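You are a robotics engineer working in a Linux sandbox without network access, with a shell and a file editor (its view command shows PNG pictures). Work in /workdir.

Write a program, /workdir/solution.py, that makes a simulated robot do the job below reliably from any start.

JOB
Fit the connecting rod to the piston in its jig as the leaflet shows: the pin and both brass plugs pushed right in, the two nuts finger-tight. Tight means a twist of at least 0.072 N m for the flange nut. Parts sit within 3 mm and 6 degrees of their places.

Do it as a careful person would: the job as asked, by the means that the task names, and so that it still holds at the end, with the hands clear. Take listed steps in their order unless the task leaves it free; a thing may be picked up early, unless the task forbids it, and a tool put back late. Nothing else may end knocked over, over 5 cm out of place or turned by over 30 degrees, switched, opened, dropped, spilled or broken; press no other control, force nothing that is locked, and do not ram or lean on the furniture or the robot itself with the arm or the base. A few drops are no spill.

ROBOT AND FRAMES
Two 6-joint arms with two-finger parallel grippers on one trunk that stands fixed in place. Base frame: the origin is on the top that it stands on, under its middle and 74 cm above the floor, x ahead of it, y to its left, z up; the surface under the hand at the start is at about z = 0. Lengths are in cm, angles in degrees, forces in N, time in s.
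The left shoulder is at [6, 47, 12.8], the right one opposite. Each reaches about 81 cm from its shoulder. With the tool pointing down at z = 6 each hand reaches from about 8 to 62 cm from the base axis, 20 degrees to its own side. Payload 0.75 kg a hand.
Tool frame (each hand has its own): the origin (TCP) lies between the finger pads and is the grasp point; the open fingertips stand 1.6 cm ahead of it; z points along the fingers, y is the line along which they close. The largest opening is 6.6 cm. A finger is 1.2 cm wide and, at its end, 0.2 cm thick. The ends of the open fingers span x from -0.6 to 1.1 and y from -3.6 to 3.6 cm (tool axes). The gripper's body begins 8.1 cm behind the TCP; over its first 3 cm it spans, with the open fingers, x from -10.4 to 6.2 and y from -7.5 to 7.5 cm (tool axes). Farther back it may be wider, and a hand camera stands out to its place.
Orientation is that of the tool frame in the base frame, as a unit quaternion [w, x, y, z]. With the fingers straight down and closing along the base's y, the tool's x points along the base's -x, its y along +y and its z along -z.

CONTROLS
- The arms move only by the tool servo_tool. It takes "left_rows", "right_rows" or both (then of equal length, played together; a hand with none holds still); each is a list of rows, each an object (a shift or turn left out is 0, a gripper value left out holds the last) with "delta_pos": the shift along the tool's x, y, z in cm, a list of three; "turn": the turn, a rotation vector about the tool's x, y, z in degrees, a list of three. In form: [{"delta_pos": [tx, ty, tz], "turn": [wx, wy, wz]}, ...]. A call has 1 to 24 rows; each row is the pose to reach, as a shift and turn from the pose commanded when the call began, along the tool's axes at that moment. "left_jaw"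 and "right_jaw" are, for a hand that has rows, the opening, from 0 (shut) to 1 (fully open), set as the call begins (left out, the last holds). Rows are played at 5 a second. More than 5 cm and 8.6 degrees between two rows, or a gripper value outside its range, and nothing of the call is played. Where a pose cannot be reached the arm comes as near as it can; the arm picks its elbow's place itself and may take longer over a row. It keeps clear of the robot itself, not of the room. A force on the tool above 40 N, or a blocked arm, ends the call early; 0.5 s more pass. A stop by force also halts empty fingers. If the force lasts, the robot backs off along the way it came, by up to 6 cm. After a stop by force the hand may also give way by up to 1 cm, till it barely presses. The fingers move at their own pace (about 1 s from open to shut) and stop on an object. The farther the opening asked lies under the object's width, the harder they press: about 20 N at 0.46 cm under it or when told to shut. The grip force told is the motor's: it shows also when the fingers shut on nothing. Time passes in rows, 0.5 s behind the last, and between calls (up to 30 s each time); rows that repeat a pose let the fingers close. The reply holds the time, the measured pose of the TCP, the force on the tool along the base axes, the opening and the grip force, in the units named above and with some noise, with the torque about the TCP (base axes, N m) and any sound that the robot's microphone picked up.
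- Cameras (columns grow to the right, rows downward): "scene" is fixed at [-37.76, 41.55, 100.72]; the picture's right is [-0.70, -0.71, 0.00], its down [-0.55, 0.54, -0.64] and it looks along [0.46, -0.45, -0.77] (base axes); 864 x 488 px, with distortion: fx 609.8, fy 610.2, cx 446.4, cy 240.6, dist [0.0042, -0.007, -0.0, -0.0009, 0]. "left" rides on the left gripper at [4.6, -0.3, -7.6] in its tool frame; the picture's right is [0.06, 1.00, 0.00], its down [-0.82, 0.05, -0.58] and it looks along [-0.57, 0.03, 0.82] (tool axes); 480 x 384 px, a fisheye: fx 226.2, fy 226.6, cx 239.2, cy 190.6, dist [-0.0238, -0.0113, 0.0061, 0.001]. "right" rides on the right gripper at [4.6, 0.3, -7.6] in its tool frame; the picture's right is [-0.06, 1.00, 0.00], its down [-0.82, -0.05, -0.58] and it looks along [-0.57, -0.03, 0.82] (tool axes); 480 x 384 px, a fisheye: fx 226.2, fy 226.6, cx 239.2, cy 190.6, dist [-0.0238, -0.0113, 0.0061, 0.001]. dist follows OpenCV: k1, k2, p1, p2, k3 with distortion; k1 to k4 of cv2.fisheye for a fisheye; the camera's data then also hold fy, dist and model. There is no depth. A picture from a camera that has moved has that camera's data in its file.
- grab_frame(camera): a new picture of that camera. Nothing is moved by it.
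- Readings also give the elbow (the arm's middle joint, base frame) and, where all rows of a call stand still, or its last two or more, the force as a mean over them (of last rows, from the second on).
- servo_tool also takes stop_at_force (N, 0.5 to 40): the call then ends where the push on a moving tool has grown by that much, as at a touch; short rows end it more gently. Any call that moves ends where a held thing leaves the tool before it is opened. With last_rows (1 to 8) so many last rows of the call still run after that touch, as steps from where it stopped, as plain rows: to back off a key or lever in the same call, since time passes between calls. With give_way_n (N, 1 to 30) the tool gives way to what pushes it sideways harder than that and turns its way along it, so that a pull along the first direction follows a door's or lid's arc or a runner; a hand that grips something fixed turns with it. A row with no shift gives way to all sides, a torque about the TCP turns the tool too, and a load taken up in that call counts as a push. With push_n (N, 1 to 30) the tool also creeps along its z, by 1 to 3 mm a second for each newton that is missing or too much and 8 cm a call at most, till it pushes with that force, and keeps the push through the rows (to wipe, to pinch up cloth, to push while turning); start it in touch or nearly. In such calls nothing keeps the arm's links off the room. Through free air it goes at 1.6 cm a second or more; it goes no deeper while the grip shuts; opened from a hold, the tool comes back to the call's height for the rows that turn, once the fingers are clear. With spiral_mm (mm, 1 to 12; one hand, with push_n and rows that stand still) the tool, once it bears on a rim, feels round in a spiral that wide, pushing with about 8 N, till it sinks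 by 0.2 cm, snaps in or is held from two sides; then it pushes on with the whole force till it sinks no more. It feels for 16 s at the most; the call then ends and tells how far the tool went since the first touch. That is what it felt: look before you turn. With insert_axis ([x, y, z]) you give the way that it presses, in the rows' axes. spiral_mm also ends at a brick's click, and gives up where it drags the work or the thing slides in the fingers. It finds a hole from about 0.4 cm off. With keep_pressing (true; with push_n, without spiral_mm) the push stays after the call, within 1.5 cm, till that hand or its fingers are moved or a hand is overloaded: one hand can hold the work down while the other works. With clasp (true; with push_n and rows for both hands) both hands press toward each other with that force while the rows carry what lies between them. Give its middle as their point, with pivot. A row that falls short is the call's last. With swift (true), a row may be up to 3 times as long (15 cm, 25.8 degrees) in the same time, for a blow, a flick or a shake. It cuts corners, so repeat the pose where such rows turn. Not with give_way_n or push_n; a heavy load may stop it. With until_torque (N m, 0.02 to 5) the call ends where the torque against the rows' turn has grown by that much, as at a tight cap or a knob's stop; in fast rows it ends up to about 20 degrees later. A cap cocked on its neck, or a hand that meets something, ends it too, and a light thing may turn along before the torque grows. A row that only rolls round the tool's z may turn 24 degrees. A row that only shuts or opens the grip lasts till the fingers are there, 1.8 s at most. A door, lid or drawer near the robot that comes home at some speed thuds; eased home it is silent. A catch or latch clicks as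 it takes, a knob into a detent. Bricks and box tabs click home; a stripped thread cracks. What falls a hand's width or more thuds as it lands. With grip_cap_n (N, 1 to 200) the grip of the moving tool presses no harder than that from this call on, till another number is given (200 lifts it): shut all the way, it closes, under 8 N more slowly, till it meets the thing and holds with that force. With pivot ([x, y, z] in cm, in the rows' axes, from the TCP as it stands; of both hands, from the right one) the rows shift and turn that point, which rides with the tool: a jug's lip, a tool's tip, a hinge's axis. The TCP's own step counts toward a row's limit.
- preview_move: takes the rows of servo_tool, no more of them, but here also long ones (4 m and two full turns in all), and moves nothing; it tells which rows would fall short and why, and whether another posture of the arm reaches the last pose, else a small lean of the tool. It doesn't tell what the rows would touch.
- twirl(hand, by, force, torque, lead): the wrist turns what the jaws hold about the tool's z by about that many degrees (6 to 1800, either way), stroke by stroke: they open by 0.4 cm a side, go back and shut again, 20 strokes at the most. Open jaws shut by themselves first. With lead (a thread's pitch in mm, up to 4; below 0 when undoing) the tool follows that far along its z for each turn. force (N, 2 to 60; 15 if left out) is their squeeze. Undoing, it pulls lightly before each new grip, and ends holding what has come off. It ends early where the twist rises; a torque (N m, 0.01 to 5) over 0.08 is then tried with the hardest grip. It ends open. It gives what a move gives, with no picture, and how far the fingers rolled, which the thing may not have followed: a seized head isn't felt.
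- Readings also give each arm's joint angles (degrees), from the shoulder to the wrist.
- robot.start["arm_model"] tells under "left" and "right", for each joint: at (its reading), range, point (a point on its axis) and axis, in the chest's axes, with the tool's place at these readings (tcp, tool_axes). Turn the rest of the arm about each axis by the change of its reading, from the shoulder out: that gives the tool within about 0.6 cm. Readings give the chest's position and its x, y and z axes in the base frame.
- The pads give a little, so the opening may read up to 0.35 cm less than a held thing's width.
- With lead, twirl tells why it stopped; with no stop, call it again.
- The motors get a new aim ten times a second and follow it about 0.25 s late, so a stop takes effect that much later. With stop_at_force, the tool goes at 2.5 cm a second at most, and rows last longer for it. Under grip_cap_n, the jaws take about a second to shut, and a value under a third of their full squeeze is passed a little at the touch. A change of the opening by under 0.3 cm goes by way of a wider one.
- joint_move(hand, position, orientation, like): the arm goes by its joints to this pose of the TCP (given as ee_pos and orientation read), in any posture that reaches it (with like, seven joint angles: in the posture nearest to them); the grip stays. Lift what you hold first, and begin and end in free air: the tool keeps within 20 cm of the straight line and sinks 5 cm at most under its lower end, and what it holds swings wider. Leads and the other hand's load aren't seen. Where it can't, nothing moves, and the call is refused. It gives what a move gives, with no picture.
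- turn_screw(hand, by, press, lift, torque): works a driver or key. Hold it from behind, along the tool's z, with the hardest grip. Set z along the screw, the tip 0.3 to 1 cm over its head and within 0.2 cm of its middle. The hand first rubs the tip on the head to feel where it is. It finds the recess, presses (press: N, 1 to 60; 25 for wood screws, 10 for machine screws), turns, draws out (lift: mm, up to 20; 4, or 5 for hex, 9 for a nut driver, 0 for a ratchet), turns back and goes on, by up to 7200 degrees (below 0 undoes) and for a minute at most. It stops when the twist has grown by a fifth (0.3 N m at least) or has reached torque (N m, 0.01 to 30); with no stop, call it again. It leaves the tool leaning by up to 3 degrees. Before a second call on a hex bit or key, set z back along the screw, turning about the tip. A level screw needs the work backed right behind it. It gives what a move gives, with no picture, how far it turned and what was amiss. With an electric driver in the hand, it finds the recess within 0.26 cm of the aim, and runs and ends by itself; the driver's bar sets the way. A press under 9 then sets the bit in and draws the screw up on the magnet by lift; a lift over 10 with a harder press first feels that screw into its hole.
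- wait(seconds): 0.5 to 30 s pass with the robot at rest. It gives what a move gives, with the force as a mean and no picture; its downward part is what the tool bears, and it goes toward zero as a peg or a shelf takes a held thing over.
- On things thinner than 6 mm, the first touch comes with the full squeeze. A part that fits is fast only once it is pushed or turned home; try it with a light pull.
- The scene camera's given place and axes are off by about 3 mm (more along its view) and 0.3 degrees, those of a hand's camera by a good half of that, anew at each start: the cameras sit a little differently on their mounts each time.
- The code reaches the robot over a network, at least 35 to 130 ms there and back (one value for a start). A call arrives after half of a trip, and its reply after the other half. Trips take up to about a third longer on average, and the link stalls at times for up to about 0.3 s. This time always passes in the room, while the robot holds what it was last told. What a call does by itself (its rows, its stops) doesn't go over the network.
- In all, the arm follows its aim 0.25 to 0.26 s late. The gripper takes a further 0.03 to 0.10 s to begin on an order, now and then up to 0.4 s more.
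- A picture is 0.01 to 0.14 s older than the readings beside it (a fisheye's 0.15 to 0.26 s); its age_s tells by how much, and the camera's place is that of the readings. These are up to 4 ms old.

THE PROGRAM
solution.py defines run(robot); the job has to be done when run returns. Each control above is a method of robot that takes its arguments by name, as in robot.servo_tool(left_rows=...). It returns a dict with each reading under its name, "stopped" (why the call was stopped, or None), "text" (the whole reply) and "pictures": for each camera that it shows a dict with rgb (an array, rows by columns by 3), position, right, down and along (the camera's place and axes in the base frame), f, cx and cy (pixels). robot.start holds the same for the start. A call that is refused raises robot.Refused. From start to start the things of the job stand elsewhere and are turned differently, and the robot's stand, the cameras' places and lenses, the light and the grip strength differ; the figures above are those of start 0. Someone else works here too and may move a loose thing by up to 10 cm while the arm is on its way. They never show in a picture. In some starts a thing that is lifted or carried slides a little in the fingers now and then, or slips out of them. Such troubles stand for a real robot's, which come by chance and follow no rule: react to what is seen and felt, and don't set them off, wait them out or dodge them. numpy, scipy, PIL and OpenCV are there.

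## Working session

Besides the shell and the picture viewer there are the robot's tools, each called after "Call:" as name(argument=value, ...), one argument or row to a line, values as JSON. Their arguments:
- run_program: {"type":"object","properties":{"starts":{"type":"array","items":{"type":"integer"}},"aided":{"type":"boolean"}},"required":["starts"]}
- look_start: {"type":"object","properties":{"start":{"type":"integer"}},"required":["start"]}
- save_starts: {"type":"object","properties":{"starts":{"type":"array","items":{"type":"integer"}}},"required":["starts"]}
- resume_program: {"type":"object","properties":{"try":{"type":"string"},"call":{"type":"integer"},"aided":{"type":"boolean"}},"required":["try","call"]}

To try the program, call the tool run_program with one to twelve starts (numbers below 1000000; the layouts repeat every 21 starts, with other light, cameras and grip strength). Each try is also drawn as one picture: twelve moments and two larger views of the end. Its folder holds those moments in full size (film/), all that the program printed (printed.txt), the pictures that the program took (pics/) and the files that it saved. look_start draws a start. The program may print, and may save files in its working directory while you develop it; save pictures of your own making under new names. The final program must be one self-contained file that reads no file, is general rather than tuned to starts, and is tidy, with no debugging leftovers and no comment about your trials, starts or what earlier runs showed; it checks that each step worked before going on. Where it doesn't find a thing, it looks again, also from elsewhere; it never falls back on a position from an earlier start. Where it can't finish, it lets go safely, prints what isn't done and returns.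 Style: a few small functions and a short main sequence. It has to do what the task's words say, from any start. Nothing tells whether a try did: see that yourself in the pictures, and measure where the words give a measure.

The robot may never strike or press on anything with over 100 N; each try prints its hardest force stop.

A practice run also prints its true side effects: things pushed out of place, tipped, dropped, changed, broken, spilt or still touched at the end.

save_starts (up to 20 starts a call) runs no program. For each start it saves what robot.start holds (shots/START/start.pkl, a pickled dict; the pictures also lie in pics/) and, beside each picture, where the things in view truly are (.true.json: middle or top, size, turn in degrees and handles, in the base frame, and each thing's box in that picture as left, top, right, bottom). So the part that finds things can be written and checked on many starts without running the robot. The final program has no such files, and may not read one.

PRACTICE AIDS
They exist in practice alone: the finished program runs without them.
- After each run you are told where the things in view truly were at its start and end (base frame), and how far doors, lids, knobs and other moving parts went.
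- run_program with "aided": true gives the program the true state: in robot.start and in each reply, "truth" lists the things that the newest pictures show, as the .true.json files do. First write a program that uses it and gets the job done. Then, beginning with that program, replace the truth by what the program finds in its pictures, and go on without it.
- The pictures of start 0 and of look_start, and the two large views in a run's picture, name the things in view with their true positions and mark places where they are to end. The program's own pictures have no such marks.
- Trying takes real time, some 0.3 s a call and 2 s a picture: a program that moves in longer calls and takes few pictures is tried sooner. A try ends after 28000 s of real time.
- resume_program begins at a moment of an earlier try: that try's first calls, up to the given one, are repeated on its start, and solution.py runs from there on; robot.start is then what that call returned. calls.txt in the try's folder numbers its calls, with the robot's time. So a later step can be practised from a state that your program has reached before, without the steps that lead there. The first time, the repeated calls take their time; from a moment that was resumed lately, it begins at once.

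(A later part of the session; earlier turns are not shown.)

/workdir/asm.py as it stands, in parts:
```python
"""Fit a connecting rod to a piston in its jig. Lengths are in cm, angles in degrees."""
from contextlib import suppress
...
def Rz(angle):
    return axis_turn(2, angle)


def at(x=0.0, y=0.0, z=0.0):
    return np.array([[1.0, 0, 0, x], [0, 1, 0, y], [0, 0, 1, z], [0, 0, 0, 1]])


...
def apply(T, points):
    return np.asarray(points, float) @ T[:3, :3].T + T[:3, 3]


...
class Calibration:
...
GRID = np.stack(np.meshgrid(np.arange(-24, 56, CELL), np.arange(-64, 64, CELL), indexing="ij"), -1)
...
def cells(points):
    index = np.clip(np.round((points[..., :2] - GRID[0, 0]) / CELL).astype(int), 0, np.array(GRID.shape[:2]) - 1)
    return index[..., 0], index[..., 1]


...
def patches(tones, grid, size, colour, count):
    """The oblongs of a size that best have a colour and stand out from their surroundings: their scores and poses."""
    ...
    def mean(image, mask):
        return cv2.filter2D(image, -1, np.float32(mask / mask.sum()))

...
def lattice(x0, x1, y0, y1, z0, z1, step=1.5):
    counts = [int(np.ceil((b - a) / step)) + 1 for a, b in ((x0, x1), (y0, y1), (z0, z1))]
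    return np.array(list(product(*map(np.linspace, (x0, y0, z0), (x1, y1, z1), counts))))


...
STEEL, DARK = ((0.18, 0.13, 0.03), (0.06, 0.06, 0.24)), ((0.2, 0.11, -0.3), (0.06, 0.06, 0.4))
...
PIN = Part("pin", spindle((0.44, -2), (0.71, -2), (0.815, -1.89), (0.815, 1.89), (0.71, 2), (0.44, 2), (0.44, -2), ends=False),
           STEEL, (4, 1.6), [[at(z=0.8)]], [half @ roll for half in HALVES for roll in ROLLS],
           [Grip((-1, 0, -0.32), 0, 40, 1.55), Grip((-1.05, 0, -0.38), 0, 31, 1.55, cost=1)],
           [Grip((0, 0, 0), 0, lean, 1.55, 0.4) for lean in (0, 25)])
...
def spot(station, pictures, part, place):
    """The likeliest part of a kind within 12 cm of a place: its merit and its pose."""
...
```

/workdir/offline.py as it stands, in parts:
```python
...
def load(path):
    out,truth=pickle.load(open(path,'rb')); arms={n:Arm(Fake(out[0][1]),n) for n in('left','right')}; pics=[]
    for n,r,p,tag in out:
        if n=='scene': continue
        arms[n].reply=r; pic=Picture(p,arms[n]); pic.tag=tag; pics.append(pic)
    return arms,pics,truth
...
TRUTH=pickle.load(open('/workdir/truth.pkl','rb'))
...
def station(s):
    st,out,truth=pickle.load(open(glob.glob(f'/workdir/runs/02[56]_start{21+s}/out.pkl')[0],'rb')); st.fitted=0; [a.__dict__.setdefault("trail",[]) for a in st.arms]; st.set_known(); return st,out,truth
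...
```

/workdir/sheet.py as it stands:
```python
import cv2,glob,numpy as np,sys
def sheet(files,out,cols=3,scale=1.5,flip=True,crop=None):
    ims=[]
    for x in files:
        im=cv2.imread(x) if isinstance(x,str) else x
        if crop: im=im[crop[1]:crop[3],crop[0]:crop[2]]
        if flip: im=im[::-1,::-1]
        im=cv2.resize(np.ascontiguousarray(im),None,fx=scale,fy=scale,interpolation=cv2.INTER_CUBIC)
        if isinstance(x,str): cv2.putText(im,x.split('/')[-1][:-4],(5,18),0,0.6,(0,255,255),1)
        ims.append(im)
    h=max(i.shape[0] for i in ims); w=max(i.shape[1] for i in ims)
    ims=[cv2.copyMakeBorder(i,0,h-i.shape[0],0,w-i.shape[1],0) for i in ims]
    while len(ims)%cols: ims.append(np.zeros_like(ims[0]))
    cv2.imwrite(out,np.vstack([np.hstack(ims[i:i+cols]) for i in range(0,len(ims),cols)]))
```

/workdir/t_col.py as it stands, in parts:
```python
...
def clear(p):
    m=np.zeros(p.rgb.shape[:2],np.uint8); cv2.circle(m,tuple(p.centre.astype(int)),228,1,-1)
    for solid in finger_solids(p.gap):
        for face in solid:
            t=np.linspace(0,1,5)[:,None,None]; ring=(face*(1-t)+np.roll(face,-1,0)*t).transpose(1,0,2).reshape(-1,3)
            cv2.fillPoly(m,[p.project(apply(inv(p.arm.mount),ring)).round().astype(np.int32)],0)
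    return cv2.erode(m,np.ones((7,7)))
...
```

```bash
cd /workdir && cat offline.py t_plan.py t_one.py t_pin2.py; L=$(grep -n "STEP nut" runs/029_start4/log.txt | tail -1| cut -d: -f1); tail -n +$L runs/029_start4/log.txt > /tmp/l.txt; grep -vE "sighting|route [0-9]+ 0.0 0.0|look for|settle|holder|advance|hover|views|jig off|stroke" /tmp/l.txt | sed -E 's/ +/ /g; s/connecting rod/rod/' | cut -c1-180 | head -70
```

```text
from asm import *
import pickle,time
from sheet import sheet
np.set_printoptions(precision=2,suppress=True,linewidth=170)
class Fake:
    def __init__(s,r): s.start=r
def load(path):
    out,truth=pickle.load(open(path,'rb')); arms={n:Arm(Fake(out[0][1]),n) for n in('left','right')}; pics=[]
    for n,r,p,tag in out:
        if n=='scene': continue
        arms[n].reply=r; pic=Picture(p,arms[n]); pic.tag=tag; pics.append(pic)
    return arms,pics,truth
def draw(p,uvs,scale=3,box=None,flip=True):
    im=cv2.resize(p.rgb[:,:,::-1],None,fx=scale,fy=scale,interpolation=cv2.INTER_CUBIC)
    for uv,col in zip(uvs,[(0,0,255),(255,255,0),(0,255,255),(255,0,255)]*5):
        for u,v in uv: cv2.circle(im,(int(((u+.5)*scale-.5)*8),int(((v+.5)*scale-.5)*8)),6,col,-1,cv2.LINE_AA,3)
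    if box is not None: b=np.maximum((np.array(box)*scale).astype(int),0); im=im[b[1]:b[3],b[0]:b[2]]
    return np.ascontiguousarray(im[::-1,::-1]) if flip else im
def closeup(p,uvs,size=400,pad=8):
    uv=np.vstack(uvs)
    if not len(uv): return draw(p,[],size/480)
    c=(uv.max(0)+uv.min(0))/2; h=(uv.max(0)-uv.min(0)).max()/2+pad
    return draw(p,uvs,size/2/h,[c[0]-h,c[1]-h,c[0]+h,c[1]+h])
TRUTH=pickle.load(open('/workdir/truth.pkl','rb'))
import json,glob
def run_pictures(run):
    """Pictures rebuilt from a run folder"""
    class R: pass
    arms={}; pics=[]
    for n in('left','right'):
        a=Arm.__new__(Arm); a.name=n; a.side=1 if n=='left' else -1; a.shoulder=at(6,47*a.side,12.79); a.mount=MOUNTS[n]; a.error=np.zeros(12); arms[n]=a
    for f in sorted(glob.glob(f'/workdir/runs/{run}/pics/*.json')):
        n=f.split('_')[-1][:-5]
        if n not in arms: continue
        d=json.load(open(f)); d['rgb']=cv2.imread(f[:-5]+'.png')[:,:,::-1].copy(); C=np.eye(4); C[:3]=np.array([d['right'],d['down'],d['along'],d['position']]).T
        T=C@inv(MOUNTS[n]); x,y,z,w=Rotation.from_matrix(T[:3,:3]).as_quat(); a=arms[n]
        a.reply={n+'_orientation':[w,x,y,z],n+'_ee_pos':T[:3,3],n+'_gripper_width':6.58}; p=Picture(d,a); p.file=f; pics.append(p)
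    return list(arms.values()),pics
def station(s):
    st,out,truth=pickle.load(open(glob.glob(f'/workdir/runs/02[56]_start{21+s}/out.pkl')[0],'rb')); st.fitted=0; [a.__dict__.setdefault("trail",[]) for a in st.arms]; st.set_known(); return st,out,truth
def put_arm(a,T):
    a.sent=a.shoulder@forward(a.joints_for(T)); x,y,z,w=Rotation.from_matrix(a.sent[:3,:3]).as_quat(); a.reply=dict(a.reply); a.reply[a.name+'_orientation']=[w,x,y,z]; a.reply[a.name+'_ee_pos']=a.sent[:3,3]
from offline import *
import asm,sys
P={'gudgeon pin':PIN,'pin plug':PLUG,'rod shell':SHELL,'setting mandrel':MANDREL,'rod cap':CAP,'flange nut':NUT}
res=pickle.load(open('tmp/rec0.pkl','rb'))+pickle.load(open('tmp/rec1.pkl','rb'))
last=[None]
def note(*a):
    if a[0]=='choose': last[0]=a
asm.note=note
for s in eval(sys.argv[1]):
    st,out,_=station(s); st.leads=[]; st.load=None; st.known[ROD.name]=st.known.pop('rod'); st.set_known(); jig=st.jig; rod=jig@at(z=SPLIT)
    def show(name,part,T,pics,seats):
        t0=time.process_time()
        try: arm,grip,tool,goals=choose(st,st.room_about(pics,part,T),part,T,seats); r=arm.name[0]+str((part.grips+part.spare).index(grip))
        except Trouble as e: r='FAIL'
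        a=last[0]; print(f"{s:2d} {name:8s} {r:5s} direct {a[3]:5.1f} seat {a[5]:4.1f}",f"detour {a[7]:.1f} pick {a[8][0]:.1f} to {a[8][2][:3]}" if a[8] else '',f"{time.process_time()-t0:.1f}s",flush=True)
    show('rod',ROD,out[0][1],out[0][2],top_seats(rod,4.3,.05)); st.set_known(**{ROD.name:moved(rod,ROD.shape.solids)})
    k=0
    for (name,t,pics),r in zip(out[1:],[r for r in res if r[0]==s]):
        rows=[x for x in r[3] if norm(x[4][:2]-t['centre'][:2])<1.3]
        if not rows: print(s,name,'not recognised'); continue
        T=max(rows,key=lambda x:x[1])[3]; part=P[name]
        if part is PIN: show('pin',PIN,T,pics,bore_seats(jig,0,(0,180),5.7,2.35,.9))
        elif part is PLUG:
            for side in (0,180): show(f'plug{side}',PLUG,T,pics,bore_seats(jig,-1.8,[side],2.8,.45,.3))
        elif part is NUT: k+=1; show('nut',NUT,T,pics,top_seats(rod@at(0,STUD_Y*(-1)**k,CAP_HEIGHT),1.7,.75,[Rz(a) for a in AROUND]))
        else: show(name[-7:],part,T,pics,top_seats(rod,*{SHELL:(2.2,.5),MANDREL:(2.6,.05),CAP:(4,.8)}[part]))
from offline import *
import asm,sys
P={'gudgeon pin':PIN,'pin plug':PLUG,'rod shell':SHELL,'setting mandrel':MANDREL,'rod cap':CAP,'flange nut':NUT}
res=pickle.load(open('tmp/rec0.pkl','rb'))+pickle.load(open('tmp/rec1.pkl','rb'))
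ims=[]
for s,want in eval(sys.argv[1]):
    st,out,_=station(s); st.leads=[]; st.load=None; st.known[ROD.name]=st.known.pop('rod'); jig=st.jig; rod=jig@at(z=SPLIT); st.set_known(**{ROD.name:moved(rod,ROD.shape.solids)})
    for (name,t,pics),r in zip(out[1:],[r for r in res if r[0]==s]):
        if P[name] is not eval(want): continue
        rows=[x for x in r[3] if norm(x[4][:2]-t['centre'][:2])<1.3]
        if not rows: continue
        T=max(rows,key=lambda x:x[1])[3]; part=P[name]; room=st.room_about(pics,part,T)
        opts=grips_at(room,st.arms,part,T,part.grips+part.spare)
        print(s,name,'in jig',six(inv(jig)@T),'true',t['centre'],t['tilt'],'floor',round(room.floor,2))
        for c,arm,g,tool in opts[:5]:
            tips,rest=(apply(tool,p) for p in finger_points(round(g.width+PLAY,1)))
            print('  ',round(c,1),arm.name,(part.grips+part.spare).index(g),'body',round(room.cost(arm,tool),1),round(room.cost(arm,tool@at(z=-LIFT)),1),'exact',[round((room.exact[cells(p)]-p[:,2]).max(),2) for p in(tips,rest)],'dir',tool[:3,2],'y',tool[:3,1])
        if opts[0][0]>10:
            c,arm,g,tool=opts[0]; tips,rest=(apply(tool,p) for p in finger_points(round(g.width+PLAY,1)))
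            for p in pics: ims.append(cv2.resize(closeup(p,[p.outline(part.shape,T)[1],p.pixels(tips)],400,30),(400,400)))
while len(ims)%3: ims.append(ims[0]*0)
cv2.imwrite('tmp/a.png',np.vstack([np.hstack(ims[i:i+3]) for i in range(0,len(ims),3)]))
from offline import *
ims=[]
for s in (1,7,8,3,0,4):
    n,st,_=pickle.load(open(f'runs/029_start{s}/cp0.pkl','rb')); st.set_known()
    t=[x for x in TRUTH[s] if x['name']=='gudgeon pin'][0] if isinstance(TRUTH[s],list) else None
    c=np.array(t['centre'])
    ps=sorted(st.pictures[:8],key=lambda p:norm(p.camera[:3,3]-c)+(0 if p.inside(p.pixels(c)) else 100))[:4]
    row=[]
    for p in ps:
        u=np.clip(p.pixels(c),31,[448,352]); row.append(cv2.resize(draw(p,[],5,[u[0]-30,u[1]-30,u[0]+30,u[1]+30]),(300,300)))
    i,j=cells(c); pl=st.plan[i-32:i+32,j-32:j+32]; im=np.uint8(np.clip(np.exp(np.dstack([pl[...,1]+pl[...,2]-.1,pl[...,2],pl[...,0]+pl[...,2]-.2]))*130,0,255)); row.append(cv2.resize(im,(300,300),interpolation=0))
    row.append(cv2.resize(np.uint8(likeness(pl,STEEL)*255)[...,None].repeat(3,2),(300,300),interpolation=0))
    ims.append(np.hstack(row))
    print(s,c,[(round(float(a),2),T[:2,3].tolist()) for a,T in patches(st.plan,GRID,PIN.size,PIN.colour,8)])
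cv2.imwrite('tmp/a.png',np.vstack(ims))
[1009 2266s] === STEP nut
[1018 2292s] spot nut 0.55 0.33 0.22 [ -7.06 -20.91 0.03 -0.05 -0.11 62.72]
[1018 2292s] choose nut direct inf seat 0.28 detour 0.0 (np.float64(0.0009128581961480103), 'right', array([ 25., 6., 0., 0., 0., -30.]))
[1020 2296s] last look nut 0.33 [ 0.03 -0.01 -0.01] [ 0.01 -0.32 1.58] TRUE [([-7.7, -21.0, 0.5], 96.0, 0), ([8.5, 5.0, 19.9], 104.0, 0)]
[1028 2309s] gripped nut 1.23 [-0.03 -0.11 -0.06 0.04 -0.03 -0.34]
[1030 2311s] in hand nut 1.23 [ 0.39 -0.03 0.04 -1.11 0.43 -0.36 0.55 -8.11] True TRUE [([-7.4, -21.6, 5.2], 95.0, 2), ([8.5, 5.0, 19.9], 104.0, 0)]
[1030 2311s] route 27 113.22 6.08
[1030 2311s] TROUBLE nut the right arm finds no free way
[1031 2315s] !! servo_tool ['heard: thud', 'stopped in row 12 (right hand): the held thing left the tool; the commanded pose is now the measured one']
[1031 2315s] TROUBLE nut the right arm was stopped: stopped in row 12 (right hand): the held thing left the tool; the commanded pose is now the measured one
[1057 2376s] spot nut 0.19 0.1 0.11 [ 34.01 -36.91 1.39 83.88 21.51 -100.03]
[1064 2392s] spot nut 0.47 0.08 0.07 [ 13.14 2.69 0.74 -64.61 92.58 93.69]
[1064 2392s] spot nut 0.14 0.04 0.08 [ 11.69 3.01 0.68 109.28 -19.34 -103.83]
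[1089 2440s] spot nut 0.53 0.29 0.17 [ -7.96 -30.56 0.71 52.64 78.99 -5.64]
[1089 2440s] choose nut direct inf seat 0.28 detour 43.27 (np.float64(3.003854777040593), 'right', array([ 25.43, 2.75, 0.76, 85.33, -49.27, -45.14]))
[1091 2448s] last look nut 0.32 [-0.02 -0.06 0. ] [-0.03 -0.02 2.42] TRUE [([-8.2, -31.0, 0.7], -127.0, 94), ([8.5, 5.0, 19.9], 104.0, 0)]
[1100 2464s] gripped nut 1.55 [-0.02 0.01 -0.04 -0.11 -0.37 -0.07]
[1102 2466s] in hand nut 1.55 [ 0.43 0.03 -0.01 0.73 0.36 -0.12 -0.18 -11.44] True TRUE [([-7.8, -31.5, 5.6], -127.0, 93), ([8.5, 5.0, 19.9], 104.0, 0)]
[1102 2466s] route 27 126.08 4.71
[1102 2466s] TROUBLE nut the right arm finds no free way
[1102 2466s] route 31 189.77 6.21
[1102 2466s] TROUBLE nut the right arm finds no free way
[1102 2466s] route 27 63.3 2.85
[1102 2466s] TROUBLE nut the right arm finds no free way
[1105 2476s] in hand nut 1.37 [ 0.31 -0. 0.03 0.59 0.35 -0.17 0.5 2.25] False TRUE [([14.1, -8.2, 3.4], 141.0, 95), ([8.5, 5.0, 19.9], 104.0, 0)]
[1111 2485s] inserted nut -0.04 (0, 0) [ 0.04 0.24 -0.08] [0.04 0.07 0.07] TRUE [([13.8, -8.4, 1.3], 150.0, 91), ([8.5, 5.0, 19.9], 104.0, 0)]
[1120 2505s] spot nut 0.5 0.3 0.17 [ 14.32 -7.61 0.81 97.72 30.37 -63.54]
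[1120 2505s] choose nut direct inf seat 0.28 detour 43.03 (np.float64(3.0075085894424665), 'left', array([ 25. , 5.5 , 0.76, -95. , -0. , -0. ]))
[1124 2520s] last look nut 0.31 [ 0.06 -0.03 -0.01] [-0.54 0.2 -1.27] TRUE [([13.5, -8.3, 0.7], 64.0, 95), ([8.5, 5.0, 19.9], 104.0, 0)]
[1132 2532s] gripped nut 1.54 [-0.06 0.03 -0.19 0.04 -0.13 0.07]
[1134 2534s] in hand nut 1.54 [ 0.45 -0.05 0.05 0.8 0.45 -0.16 0.26 -2.26] True TRUE [([13.3, -7.7, 4.1], 78.0, 95), ([8.5, 5.0, 19.9], 104.0, 0)]
[1138 2545s] in hand nut 1.54 [ 0.45 -0.02 0.05 -0.2 0.45 -0.08 0.17 -1.57] True TRUE [([24.3, 5.4, 3.7], -92.0, 94), ([8.5, 5.0, 19.9], 104.0, 0)]
[1144 2555s] inserted nut 0.03 (0, 0) [-0.08 0.15 0.51] [-0.1 -0.13 -0.04] TRUE [([24.3, 5.6, 0.9], -87.0, 94), ([8.5, 5.0, 19.9], 104.0, 0)]
[1152 2573s] spot nut 0.65 0.35 0.19 [ 24.89 5.24 0.85 -53.79 95.57 86.75]
[1152 2573s] choose nut direct inf seat 0.28 detour 43.04 (np.float64(3.016370335348726), 'left', array([ 25. , 5.5 , 0.76, -95. , -0. , -0. ]))
[1155 2588s] last look nut 0.29 [ 0.06 -0.01 -0.01] [ 0.58 -0.08 0.93] TRUE [([24.4, 5.5, 0.7], -91.0, 95), ([8.5, 5.0, 19.9], 104.0, 0)]
[1164 2604s] gripped nut 1.55 [-0.06 0. 0.02 -0.16 -0.27 0.15]
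[1166 2605s] in hand nut 1.55 [ 0.38 -0.02 0.04 1.24 0.41 -0.27 0.48 9.42] True TRUE [([24.1, 6.2, 4.6], -92.0, 99), ([8.5, 5.0, 19.9], 104.0, 0)]
[1169 2608s] in hand nut 1.55 [ 0.39 -0.02 0.05 0.93 0.43 -0.18 0.29 6.54] True TRUE [([24.3, 5.5, 3.6], -89.0, 102), ([8.5, 5.0, 19.9], 104.0, 0)]
[1175 2617s] inserted nut 0.03 (0, 0) [ 0.01 -0.06 0.45] [-0. -0.13 -0.06] TRUE [([24.4, 5.7, 0.8], -88.0, 100), ([8.5, 5.0, 19.9], 104.0, 0)]
[1183 2636s] spot nut 0.58 0.35 0.19 [ 24.97 5.36 0.79 -55.29 95.23 87.75]
[1183 2636s] choose nut direct inf seat 0.28 detour 43.02 (np.float64(3.016503341910817), 'right', array([ 25. , 5.5 , 0.76, -95. , -0. , -0. ]))
[1185 2646s] route 24 10.95 0.3
[1188 2653s] last look nut 0.25 [-0.01 0.01 -0. ] [ 0.52 -0.01 -0.86] TRUE [([24.4, 5.6, 0.7], -90.0, 95), ([8.5, 5.0, 19.9], 104.0, 0)]
[1195 2664s] gripped nut 1.56 [ 0.12 -0.01 -0.09 0.08 -0.07 0.04]
[1197 2666s] in hand nut 1.56 [ 0.36 -0.11 0.06 -2.03 0.37 -0.16 0.14 -4.64] True TRUE [([24.2, 5.0, 4.1], -100.0, 96), ([8.5, 5.0, 19.9], 104.0, 0)]
[1197 2666s] route 1 5.48 0.3
[1200 2668s] in hand nut 1.56 [ 0.36 -0.02 0.04 -1.11 0.36 -0.06 0.12 -2.37] True TRUE [([24.6, 5.5, 3.5], -93.0, 96), ([8.5, 5.0, 19.9], 104.0, 0)]
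[1206 2678s] inserted nut 0.01 (0, 0) [0.17 0.07 0.69] [ 0.17 -0.11 0.05] TRUE [([24.6, 5.7, 0.8], -91.0, 97), ([8.5, 5.0, 19.9], 104.0, 0)]
[1214 2695s] spot nut 0.54 0.28 0.18 [ 25.17 5.42 0.85 -54.78 95.22 87.36]
[1214 2695s] choose nut direct inf seat 0.28 detour 43.0 (np.float64(3.0011798963445675), 'right', array([ 25. , 5.5 , 0.76, -95. , -0. , -0. ]))
[1217 2705s] last look nut 0.24 [-0.01 0. -0.01] [ 0.71 -0.04 0.29] TRUE [([24.6, 5.7, 0.7], -90.0, 95), ([8.5, 5.0, 19.9], 104.0, 0)]
[1226 2721s] gripped nut 1.53 [ 0.06 -0.12 -0.06 0.12 0. 0.07]
[1228 2723s] in hand nut 1.53 [ 0.36 -0.1 0.06 -1.16 0.38 -0.2 0.27 -1.18] True TRUE [([24.3, 5.1, 4.1], -101.0, 96), ([8.5, 5.0, 19.9], 104.0, 0)]
[1231 2725s] in hand nut 1.53 [ 0.36 -0.03 0.06 -0.14 0.37 -0.11 0.22 0.23] True TRUE [([24.6, 5.5, 3.4], -95.0, 96), ([8.5, 5.0, 19.9], 104.0, 0)]
[1237 2735s] inserted nut -0.06 (0, 0) [0.09 0.09 0.54] [ 0.11 -0.04 -0.02] TRUE [([24.6, 5.7, 0.7], -91.0, 96), ([8.5, 5.0, 19.9], 104.0, 0)]
[1245 2752s] spot nut 0.55 0.26 0.18 [ 25.09 5.37 0.86 -53.23 95.66 86.24]
[1245 2752s] choose nut direct inf seat 0.28 detour 43.02 (np.float64(3.001721454216847), 'left', array([ 25. , 5.5 , 0.76, -95. , -0. , -0. ]))
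[1245 2752s] route 23 168.41 5.01
[1246 2760s] route 24 112.8 3.85
[1247 2764s] route 26 284.91 5.07
[1248 2766s] route 24 5.48 0.3
[1251 2777s] last look nut 0.29 [ 0.06 0.02 -0.01] [ 0.43 -0.04 0.06] TRUE [([24.6, 5.7, 0.7], -91.0, 95), ([8.5, 5.0, 19.9], 104.0, 0)]
[1261 2794s] gripped nut 1.55 [-0.06 0.02 -0.08 0.31 0.22 -0.09]
[1263 2796s] in hand nut 1.55 [ 0.43 -0.06 0.06 -0.01 0.45 -0.16 0.23 -2.29] True TRUE [([24.4, 6.3, 4.6], -107.0, 92), ([8.5, 5.0, 19.9], 104.0, 0)]
[1266 2798s] in hand nut 1.55 [ 0.43 -0.03 0.05 0.17 0.42 -0.17 0.31 -1.75] True TRUE [([24.3, 5.6, 3.3], -91.0, 95), ([8.5, 5.0, 19.9], 104.0, 0)]
[1272 2808s] inserted nut -0.03 (0, 0) [0.01 0.1 0.57] [ 0. -0.07 0.08] TRUE [([24.4, 5.7, 0.8], -86.0, 94), ([8.5, 5.0, 19.9], 104.0, 0)]
[1275 2815s] END
```

```bash
cd /workdir && python - <<'EOF'
from offline import *
for s in range(20):
    d={}
    for t in TRUTH[s]: d.setdefault(t['name'],[]).append(t)
    h=d.get('pin holder',[None])[0]; p=d.get('gudgeon pin',[None])[0]
    if s==0: print({k:v[0].get('size') for k,v in d.items()})
    if h and p: print(s,h['centre'],h['yaw'],p['centre'],apply(inv(at(*h['centre'][:2])@Rz(h['yaw'])),p['centre']))
    else: print(s,h,p)
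EOF
grep -E "look for|spot" runs/029_start5/log.txt | tail -32 | sed -E 's/ +/ /g' | cut -c1-120; ls runs/026_start31 runs/025_start21
```

```text
{'connecting rod': [1.9, 7.0, 14.5], 'gudgeon pin': [4.0, 1.6, 1.6], 'pin plug': [2.0, 1.6, 1.6], 'rod shell': [1.9, 3.1, 1.5], 'setting mandrel': [2.8, 3.4, 3.4], 'rod cap': [1.9, 7.0, 2.2], 'flange nut': [1.4, 1.7, 1.0], 'leaflet': [42.0, 19.3, 26.5], 'mandrel holder': [11.2, 5.2, 2.2], 'nut holder': [8.4, 4.4, 1.8], 'blue bench bin': [20.0, 14.0, 7.5], 'pin holder': [17.6, 4.8, 2.2], 'piston': [5.8, 5.8, 4.6]}
0 [15.6, 21.7, 1.1] -73.0 [2.8, 20.1, 0.8] [ -2.21 -12.71   0.8 ]
1 [24.9, -36.3, 1.1] 53.0 [26.5, -33.4, 1.5] [3.28 0.47 1.5 ]
2 [22.0, -36.0, 1.1] 90.0 [29.4, -35.7, 0.8] [ 0.3 -7.4  0.8]
3 [9.6, 24.7, 1.1] -87.0 [5.6, 24.6, 0.8] [-0.11 -4.    0.8 ]
4 [3.0, 31.0, 1.1] -90.0 [-6.2, 28.2, 0.8] [ 2.8 -9.2  0.8]
5 [15.2, 30.4, 1.1] -74.0 [3.1, 25.1, 0.8] [  1.76 -13.09   0.8 ]
6 [11.7, 25.5, 1.1] -98.0 [1.8, 17.4, 0.8] [ 9.4  -8.68  0.8 ]
7 [11.2, 20.3, 1.1] -102.0 [7.5, 20.6, 1.2] [ 0.48 -3.68  1.2 ]
8 [33.5, -28.7, 1.1] 90.0 [37.2, -24.8, 1.2] [ 3.9 -3.7  1.2]
9 [13.2, 26.0, 1.1] -118.0 [-0.1, 26.3, 0.8] [  5.98 -11.88   0.8 ]
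10 [8.0, 31.0, 1.1] -90.0 [1.4, 26.6, 0.8] [ 4.4 -6.6  0.8]
11 [30.6, -28.2, 1.1] 92.0 [34.0, -24.8, 1.2] [ 3.28 -3.52  1.2 ]
12 [15.4, 19.3, 1.1] -60.0 [13.4, 15.0, 1.2] [ 2.72 -3.88  1.2 ]
13 [8.0, 26.0, 1.1] -90.0 [13.4, 29.0, 0.8] [-3.   5.4  0.8]
14 [20.1, 18.5, 1.1] -76.0 [23.6, 18.5, 0.8] [0.85 3.4  0.8 ]
15 [31.9, -21.2, 1.1] 106.0 [27.6, -23.2, 0.8] [-0.74  4.68  0.8 ]
16 [16.6, -27.8, 1.1] 108.0 [25.5, -33.6, 0.8] [-8.27 -6.67  0.8 ]
17 [8.0, 26.0, 1.1] -90.0 [2.8, 28.3, 0.8] [-2.3 -5.2  0.8]
18 [22.0, -36.0, 1.1] 90.0 [28.7, -37.4, 0.8] [-1.4 -6.7  0.8]
19 None {'name': 'gudgeon pin', 'centre': [7.9, 19.1, 0.8], 'size': [4.0, 1.6, 1.6], 'yaw': 93.0, 'tilt': 23, 'foot_top_z': [-0.2, 1.8]}
[140 358s] spot pin 0.18 0.06 0 [37.46 17.85 1.68 8.69 22.83 73.35]
[140 358s] spot pin 0.18 0.02 0 [ 32.05 10.56 1.4 -0.16 0.02 176.16]
[140 358s] spot pin 0.18 0.04 0 [ 39.26 15.74 1.81 41.19 22.1 -160.9 ]
[140 358s] spot pin 0.17 0.03 0 [ 33.65 5.53 0.8 -0.01 -0.01 -118.77]
[140 358s] spot pin 0.17 0.04 0 [36.68 12.68 1.25 -8.81 20.81 47.53]
[140 358s] spot pin 0.16 0.09 0 [ 29.88 13.82 0.55 -0.06 -0.05 -97.6 ]
[140 358s] spot pin 0.16 0.1 0 [ 17.84 23.51 1.07 -17.28 2.91 40.02]
[140 358s] spot pin 0.16 0.08 0 [29.39 13.5 1.28 0.02 -0.01 82.95]
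[140 358s] spot pin 0.15 0.03 0 [ 37.17 15.24 1.95 0.02 0.04 -80.13]
[140 358s] look for pin [ 37.5 -54.5 0. ]
[147 393s] look for pin [ 3.5 25.25 0. ]
[154 410s] spot pin 0.43 0.18 0 [ 3.57 25.32 0.72 -0.15 0.04 138.12]
[154 410s] spot pin 0.2 0.19 0 [ 3.56 25.32 0.75 -0.02 -0.07 -42.17]
[154 410s] spot pin 0.17 0.28 0 [ 3.44 25.2 0.86 0.06 0.17 -36.79]
[206 493s] look for plug [ 4. -26.25 0. ]
[215 521s] spot plug 0.65 0.29 0.43 [ 3.61 -26.41 0.97 75.23 -63.23 107.56]
[215 521s] spot plug 0.61 0.32 0.42 [ -0.27 -25.5 0.79 45.42 -81.5 45.47]
[215 521s] spot plug 0.17 0.29 0.38 [ -0.16 -25.49 1.01 87.88 -53.62 57.79]
[215 521s] spot plug 0.13 0.29 0.43 [ 3.6 -26.41 0.96 -12.89 -108.43 -17.72]
[215 521s] look for plug [18.5 35.75 0. ]
[223 554s] spot plug 0.54 0.39 0.29 [ 18.62 35.66 1.02 -104.16 -37.58 -104.29]
[245 596s] look for plug [ 7.5 13. 0.8]
[252 616s] spot plug 0.63 0.33 0.2 [ 12.66 11. 0.72 24.69 8.25 -141.26]
[291 682s] look for plug [16.34 4.72 7.2 ]
[300 711s] spot plug 0.68 0.32 0.23 [ 7.08 13. 0.81 30.96 0.09 -176.94]
[341 785s] look for plug [ 9.25 -10.75 0. ]
[366 828s] look for plug [ 14.75 -12.75 0. ]
[374 851s] look for plug [16.5 8.5 0. ]
[381 869s] spot plug 0.54 0.22 0.25 [ 16.21 7.17 0.45 65.63 -1.66 -130.68]
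[381 869s] spot plug 0.21 0.23 0.26 [ 16.91 7.49 1.14 5.32 19.57 -30.05]
[381 869s] spot plug 0.18 0.23 0.26 [ 16.21 7.11 0.44 61.23 0.67 -125.26]
[399 901s] look for plug [ 15.25 -12.75 0. ]
runs/025_start21:
calls.txt
film
film.png
log.txt
out.pkl
pics
printed.txt
solution.py

runs/026_start31:
calls.txt
film
film.png
log.txt
out.pkl
pics
printed.txt
solution.py
```

```bash
cd /workdir && cat > t_pin3.py <<'EOF'
from offline import *
import sys,os
if not os.path.exists('tmp/plans.pkl'):
    D=[]
    for s in range(20):
        try: st,_,_=station(s)
        except Exception as e: print(s,e); continue
        D.append((s,21+s,st.plan,st.bench,st.carved,st.jig))
    for s in range(10):
        n,st,_=pickle.load(open(f'runs/029_start{s}/cp0.pkl','rb')); D.append((s,s,st.plan,st.bench,st.carved,st.jig))
    pickle.dump(D,open('tmp/plans.pkl','wb'))
D=pickle.load(open('tmp/plans.pkl','rb'))
V={'old':STEEL,'b.6':((.18,.13,.1),(.06,.06,.6)),'b.6w':((.18,.12,.1),(.09,.08,.6)),'b1w':((.18,.12,.1),(.09,.08,1))}
for s,start,plan,bench,carved,jig in D:
    c=np.array([x for x in TRUTH[s] if x['name']=='gudgeon pin'][0]['centre']); row=[]
    for k,col in V.items():
        P=patches(plan,GRID,PIN.size,col,10); r=[(i,round(float(a),2)) for i,(a,T) in enumerate(P) if norm(T[:2,3]-c[:2])<2]
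        row.append(r[0] if r else None)
    i,j=cells(c); print(start,c[:2],row,plan[i-2:i+3,j-2:j+3].mean((0,1)),[T[:2,3].round().astype(int).tolist() for a,T in P[:r[0][0] if r else 4]])
EOF
time python t_pin3.py | sed -E 's/ +/ /g'
```

```text
21 [ 2.8 20.1] [(0, 0.35), (0, 0.54), (0, 0.59), (0, 0.62)] [0.16 0.12 0.22] []
22 [ 26.5 -33.4] [None, None, None, None] [0.16 0.14 0.25] [[-8, -4], [20, -43], [34, 10], [-8, -6]]
23 [ 29.4 -35.7] [(1, 0.38), (0, 0.53), (0, 0.59), (0, 0.61)] [0.14 0.13 0.16] []
24 [ 5.6 24.6] [(0, 0.45), (0, 0.64), (0, 0.65), (0, 0.67)] [0.18 0.15 0.16] []
25 [-6.2 28.2] [(1, 0.3), (0, 0.44), (0, 0.48), (3, 0.5)] [0.15 0.14 0.24] [[34, -54], [49, -36], [51, -1]]
26 [ 3.1 25.1] [(1, 0.31), (0, 0.48), (0, 0.53), (0, 0.56)] [0.14 0.15 0.24] []
27 [ 1.8 17.4] [(0, 0.41), (0, 0.56), (0, 0.6), (0, 0.62)] [0.17 0.11 0.18] []
28 [ 7.5 20.6] [(2, 0.29), (1, 0.45), (2, 0.49), (2, 0.51)] [0.15 0.14 0.29] [[38, -59], [36, -6]]
29 [ 37.2 -24.8] [(5, 0.24), (5, 0.38), (4, 0.43), (5, 0.45)] [0.16 0.1 0.1 ] [[-8, 32], [13, 58], [33, 36], [35, 38], [-10, 33]]
30 [-0.1 26.3] [(0, 0.45), (0, 0.61), (0, 0.63), (0, 0.65)] [0.16 0.15 0.26] []
31 [ 1.4 26.6] [(2, 0.47), (0, 0.63), (0, 0.64), (0, 0.66)] [0.19 0.12 0.11] []
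32 [ 34. -24.8] [(4, 0.28), (4, 0.41), (4, 0.47), (4, 0.48)] [0.13 0.11 0.07] [[-8, -8], [10, 58], [-10, 33], [34, 14]]
33 [13.4 15. ] [(4, 0.29), (0, 0.44), (2, 0.46), (2, 0.48)] [0.18 0.11 0.13] [[51, -44], [35, -54]]
34 [13.4 29. ] [(0, 0.48), (0, 0.62), (0, 0.68), (0, 0.69)] [0.17 0.11 0.18] []
35 [23.6 18.5] [None, None, None, None] [0.21 0.13 0.27] [[54, -4], [46, 10], [11, -14], [45, -7]]
36 [ 27.6 -23.2] [(0, 0.3), (0, 0.52), (0, 0.53), (0, 0.56)] [0.18 0.13 0.33] []
37 [ 25.5 -33.6] [(0, 0.46), (0, 0.6), (0, 0.62), (0, 0.64)] [0.18 0.12 0.19] []
38 [ 2.8 28.3] [(0, 0.5), (0, 0.64), (0, 0.65), (0, 0.67)] [0.17 0.13 0.09] []
39 [ 28.7 -37.4] [(1, 0.35), (0, 0.5), (0, 0.55), (0, 0.57)] [0.15 0.11 0.02] []
40 [ 7.9 19.1] [(0, 0.52), (0, 0.62), (0, 0.64), (0, 0.65)] [0.2 0.13 0.17] []
0 [ 2.8 20.1] [(0, 0.34), (0, 0.63), (0, 0.65), (0, 0.7)] [0.18 0.13 0.33] []
1 [ 26.5 -33.4] [None, None, None, None] [0.18 0.12 0.25] [[-8, -4], [-8, -6], [34, 10], [20, -43]]
2 [ 29.4 -35.7] [(0, 0.35), (0, 0.58), (0, 0.63), (0, 0.65)] [0.15 0.13 0.26] []
3 [ 5.6 24.6] [(0, 0.47), (0, 0.64), (0, 0.66), (0, 0.68)] [0.18 0.13 0.17] []
4 [-6.2 28.2] [(0, 0.34), (0, 0.52), (0, 0.53), (0, 0.56)] [0.17 0.14 0.32] []
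5 [ 3.1 25.1] [(1, 0.35), (0, 0.54), (0, 0.57), (0, 0.6)] [0.14 0.12 0.19] []
6 [ 1.8 17.4] [(1, 0.45), (0, 0.63), (0, 0.64), (0, 0.66)] [0.18 0.13 0.19] []
7 [ 7.5 20.6] [(4, 0.29), (0, 0.49), (2, 0.51), (1, 0.55)] [0.17 0.15 0.33] [[39, -59]]
8 [ 37.2 -24.8] [(5, 0.28), (7, 0.31), (6, 0.37), None] [0.13 0.12 0.04] [[-8, 32], [10, 58], [35, 38], [-10, 33]]
9 [-0.1 26.3] [(0, 0.41), (0, 0.57), (0, 0.59), (0, 0.61)] [0.18 0.12 0.27] []
real	5m16.373s
user	4m12.153s
sys	0m1.126s
```

```bash
cd /workdir; for s in 1 7 8; do echo == $s; python - <<EOF
import re,pickle,numpy as np
T=pickle.load(open('truth.pkl','rb')); c=np.array([x for x in T[$s] if x['name']=='gudgeon pin'][0]['centre'])
for l in open('runs/029_start$s/log.txt'):
    if 'look for pin' in l: print(re.sub(' +',' ',l.strip()))
    elif 'spot pin' in l:
        v=np.array(l.split('[')[2].strip(' ]\n').split(),float); m=float(l.split()[5])
        if np.linalg.norm(v[:2]-c[:2])<3 or m>.15: print('   ',re.sub(' +',' ',l.strip()),'TRUE' if np.linalg.norm(v[:2]-c[:2])<3 else '')
EOF
done; cat t_spot.py
```

```text
== 1
[74 138s] look for pin [34.25 10.25 0. ]
    [81 156s] spot pin 0.12 0.16 0 [22.12 16.54 0.45 -0.02 -0. 88.71] 
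[81 156s] look for pin [-7.5 -4.5 0. ]
[90 184s] look for pin [-8. -5.75 0. ]
[97 217s] look for pin [ 6.5 -19.75 0. ]
[122 295s] look for pin [34. 10. 0.]
[129 316s] look for pin [30.5 7.25 0. ]
[137 341s] look for pin [31.5 8.25 0. ]
[144 359s] look for pin [ 4. -25.25 0. ]
[171 430s] look for pin [34.25 10.5 0. ]
[178 452s] look for pin [13.75 -6.5 0. ]
[188 483s] look for pin [ 2.5 -26.25 0. ]
[196 521s] look for pin [31.5 8.75 0. ]
== 7
[94 166s] look for pin [ 42.5 -40.75 0. ]
[101 185s] look for pin [ 38.75 -58.75 0. ]
[107 209s] look for pin [23.75 26.75 0. ]
[114 225s] look for pin [27.25 18.5 0. ]
[140 308s] look for pin [ 43.25 -49.75 0. ]
[147 332s] look for pin [ 15. -61.25 0. ]
[155 362s] look for pin [ 14.75 -59.75 0. ]
[163 388s] look for pin [ 6.25 58.5 0. ]
[189 433s] look for pin [15.25 61. 0. ]
[198 460s] look for pin [14.75 59.25 0. ]
[206 486s] look for pin [ 2. -17.25 0. ]
[214 508s] look for pin [14.5 57.75 0. ]
== 8
[89 147s] look for pin [10. 58. 0.]
[98 174s] look for pin [12.5 57.5 0. ]
[105 197s] look for pin [35. 38.25 0. ]
[111 215s] look for pin [33.25 35.75 0. ]
[135 272s] look for pin [-2.25 56.75 0. ]
[144 303s] look for pin [33. 35.5 0. ]
[151 324s] look for pin [34.25 37.5 0. ]
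[159 356s] look for pin [-2.75 58. 0. ]
[185 415s] look for pin [33.25 35.75 0. ]
[192 435s] look for pin [34.75 38.25 0. ]
[198 459s] look for pin [14.25 56.75 0. ]
[207 492s] look for pin [-11.5 -4.75 0. ]
from offline import *
O=pickle.load(open('tmp/ortho.pkl','rb'))
step=.2
xs,ys=np.meshgrid(np.arange(46,-16,-.2),np.arange(52,-58,-.2),indexing='ij')
K={'gudgeon pin':((4,1.6),(.18,.13,.2),(.06,.05,.35)),'pin plug':((1.6,1.3),(.3,-.38,-.05),(.12,.2,.6)),'flange nut':((1.5,1.5),(.3,-.38,-.05),(.12,.2,.6)),
'rod shell':((2.6,1.9),(.53,-.16,-.2),(.13,.12,.6)),'setting mandrel':((3.1,2.8),(.78,-.58,-.2),(.13,.18,.6)),'rod cap':((6.6,1.9),(.2,.1,-.3),(.06,.06,.3)),
'rod holder':((9,9.6),(.16,.12,-.1),(.05,.05,.35)),'jig':((13.2,13.2),(.19,.05,.1),(.05,.04,.35))}
def spots(top,size,colour,spread,count=8):
    r=int(norm(size)/2/step+6); u,v=np.mgrid[-r:r+1,-r:r+1]*step; best=0; arg=0
    def mean(img,mask): return cv2.filter2D(img,-1,(mask/mask.sum()).astype(np.float32))
    like=np.exp(-.5*(((top-colour)/spread)**2).sum(2)).astype(np.float32); scores=[]
    for yaw in range(0,180,15):
        c,s=np.cos(np.radians(yaw)),np.sin(np.radians(yaw)); a,b=c*u+s*v,c*v-s*u
        da,db=abs(a)-size[0]/2,abs(b)-size[1]/2
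        core=(da<-.1)&(db<-.1); inner=mean(top,core)
        sides=[(abs(k*a-size[0]/2-.5)<.3)&(db<0) for k in(1,-1)]+[(abs(k*b-size[1]/2-.5)<.3)&(da<0) for k in(1,-1)]
        con=np.array([norm((mean(top,m)-inner)/np.float32([.1,.1,.35]),axis=2) for m in sides]); con=con**2/(1+con**2)
        scores.append(mean(like,core)*con[2:].min(0)*con[:2].mean(0)**.5)
    scores=np.array(scores); best=scores.max(0); out=[]
    for _ in range(count):
        i=np.unravel_index(best.argmax(),best.shape); out.append((best[i],xs[i],ys[i],15*scores[:,i[0],i[1]].argmax())); best[np.hypot(xs-xs[i],ys-ys[i])<min(size)*.6+1]=0
    return out
for name,(size,col,sp) in [(k,K[k]) for k in ("gudgeon pin","rod cap","jig","rod shell")]:
    print(name); t0=time.time()
    for s,top in O.items():
        c=spots(top.astype(np.float32),size,col,sp); tr=[t['centre'] for t in TRUTH[s] if t['name']=={'jig':'piston','rod holder':'connecting rod'}.get(name,name)]
        print('  ',s,' '.join(f"{sc:.2f}"+(f"*({min(np.hypot(x-t[0],y-t[1]) for t in tr):.1f})" if any(np.hypot(x-t[0],y-t[1])<1.7 for t in tr) else '') for sc,x,y,yaw in c))
    print(time.time()-t0)
```

```bash
cd /workdir && cat > t_pin3.py <<'EOF'
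from offline import *
D=pickle.load(open('tmp/plans.pkl','rb'))
for s,start,plan,bench,carved,jig in D:
    h=[x for x in TRUTH[s] if x['name']=='pin holder']
    if not h or s not in(1,3,7,8,11,12,14,15): continue
    c=np.array(h[0]['centre']); pts=apply(at(*c[:2])@Rz(h[0]['yaw']),lattice(-8,8,-2,2,0,0,.5))
    P=patches(plan[::2,::2],GRID[::2,::2],(17.6,4.8),((.18,.12,.45),(.06,.06,.3)),3)
    print(start,plan[cells(pts)].mean(0),plan[cells(pts)].std(0),[(round(float(a),2),round(float(norm(T[:2,3]-c[:2])),1)) for a,T in P])
EOF
time python t_pin3.py | sed -E 's/ +/ /g'
```

```text
22 [0.17 0.09 0.19] [0.04 0.06 0.15] [(0.31, 0.4), (0.23, 3.5), (0.23, 55.8)]
24 [0.21 0.11 0.4 ] [0.01 0.01 0.13] [(0.56, 0.7), (0.35, 3.7), (0.29, 4.8)]
28 [0.2 0.1 0.34] [0.04 0.02 0.2 ] [(0.54, 0.4), (0.3, 4.9), (0.29, 3.9)]
29 [0.19 0.09 0.27] [0.05 0.02 0.18] [(0.52, 1.0), (0.27, 4.4), (0.27, 3.8)]
32 [0.16 0.11 0.28] [0.02 0.03 0.12] [(0.5, 0.8), (0.34, 47.7), (0.3, 53.3)]
33 [0.22 0.1 0.38] [0.01 0. 0.13] [(0.51, 0.4), (0.29, 3.7), (0.28, 4.4)]
35 [0.22 0.1 0.38] [0.01 0.01 0.11] [(0.44, 0.5), (0.26, 45.0), (0.26, 4.7)]
36 [0.21 0.1 0.38] [0.01 0.01 0.14] [(0.56, 0.3), (0.33, 3.8), (0.32, 4.4)]
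1 [0.19 0.08 0.22] [0.04 0.07 0.15] [(0.34, 0.4), (0.29, 55.8), (0.27, 52.0)]
3 [0.2 0.1 0.37] [0.02 0.01 0.13] [(0.56, 0.3), (0.34, 3.7), (0.3, 4.3)]
7 [0.21 0.1 0.36] [0.02 0.01 0.17] [(0.54, 0.4), (0.32, 42.9), (0.31, 4.4)]
8 [0.13 0.13 0.14] [0.04 0.05 0.1 ] [(0.31, 1.0), (0.28, 53.4), (0.26, 57.7)]
real	0m10.321s
user	0m10.056s
sys	0m0.260s
```

```bash
cd /workdir && cat > t_pin4.py <<'EOF'
from offline import *
import asm,sys
rows=[]
asm.note=lambda *a: rows.append(a) if a[0]=='spot' else None
asm.SURE=9
col={'n':STEEL,'b':((.18,.13,.1),(.06,.06,.5))}[sys.argv[1]]; PIN.colour=col
for s,gain in[(1,1),(7,1),(8,1),(8,1.5),(11,1),(12,1),(14,1),(14,1.5),(3,1),(13,1),(15,1),(2,1),(1,1.5)]:
    st,out,_=station(s); st.leads=[]
    name,t,pics=[o for o in out[1:] if o[0]=='gudgeon pin'][0]
    for p in pics: p.rgb=np.uint8(np.clip(p.rgb*float(gain),0,255))
    c=np.array(t['centre']); rows.clear(); t0=time.process_time()
    h=[x for x in TRUTH[s] if x['name']=='pin holder'][0]['centre']
    spot(st,pics,PIN,np.array(h))
    good=[(i,round(float(r[2]),2),round(float(r[3]),2),round(float(norm(r[5][:2]-c[:2])),1)) for i,r in enumerate(rows) if norm(r[5][:2]-c[:2])<1.5]
    bad=sorted([round(float(r[3]),2) for r in rows if norm(r[5][:2]-c[:2])>=1.5])[-2:]
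    print(s,gain,good,bad,len(rows),round(time.process_time()-t0),flush=True)
EOF
export OMP_NUM_THREADS=1 OPENBLAS_NUM_THREADS=1; cp asm.py tmp/asm_pin.py; (nohup python t_pin4.py n > tmp/p0.txt 2>&1 &) ; (nohup python t_pin4.py b > tmp/p1.txt 2>&1 &); sleep 3; python - <<'EOF'
import cv2,glob,numpy as np
for s in range(10):
    f=sorted(glob.glob(f'runs/029_start{s}/pics/*_left.png'))[2:3]+sorted(glob.glob(f'runs/029_start{s}/pics/*_right.png'))[2:3]
    print(s,[np.median(cv2.imread(x)[100:300,140:340].reshape(-1,3),0).tolist() for x in f])
for r in sorted(glob.glob('runs/02[56]_*')):
    f=sorted(glob.glob(f'{r}/pics/*_left.png'))[2:3]+sorted(glob.glob(f'{r}/pics/*_right.png'))[2:3]
    print(r[-7:],[np.median(cv2.imread(x)[100:300,140:340].reshape(-1,3),0)[1] for x in f],end=' ')
EOF
```

```text
0 [[115.0, 131.0, 104.0], [142.0, 141.0, 146.0]]
1 [[152.0, 166.0, 155.0], [142.0, 162.0, 163.0]]
2 [[129.0, 151.0, 158.0], [166.0, 183.0, 188.0]]
3 [[126.0, 150.0, 128.0], [155.0, 158.0, 159.0]]
4 [[103.0, 125.0, 100.0], [172.0, 184.0, 192.0]]
5 [[123.0, 147.0, 121.0], [140.0, 146.0, 150.0]]
6 [[105.0, 123.0, 95.0], [177.0, 186.0, 193.0]]
7 [[111.0, 135.0, 111.0], [179.0, 186.0, 188.0]]
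8 [[163.0, 188.0, 183.0], [206.0, 232.0, 239.0]]
9 [[110.0, 131.0, 111.0], [218.0, 214.0, 217.0]]
start21 [np.float64(162.0), np.float64(203.0)] start22 [np.float64(220.0), np.float64(173.0)] start23 [np.float64(153.0), np.float64(218.0)] start24 [np.float64(123.0), np.float64(145.0)] start25 [np.float64(143.0), np.float64(203.0)] start26 [np.float64(142.0), np.float64(142.0)] start27 [np.float64(131.0), np.float64(214.0)] start28 [np.float64(152.0), np.float64(167.0)] start29 [np.float64(131.0), np.float64(160.0)] start30 [np.float64(137.0), np.float64(191.0)] start31 [np.float64(122.0), np.float64(133.0)] start32 [np.float64(202.0), np.float64(191.0)] start33 [np.float64(138.0), np.float64(127.0)] start34 [np.float64(155.0), np.float64(219.0)] start35 [np.float64(146.0), np.float64(196.0)] start36 [np.float64(141.0), np.float64(157.0)] start37 [np.float64(145.0), np.float64(145.0)] start38 [np.float64(151.0), np.float64(128.0)] start39 [np.float64(140.0), np.float64(151.0)] start40 [np.float64(176.0), np.float64(130.0)] 
```

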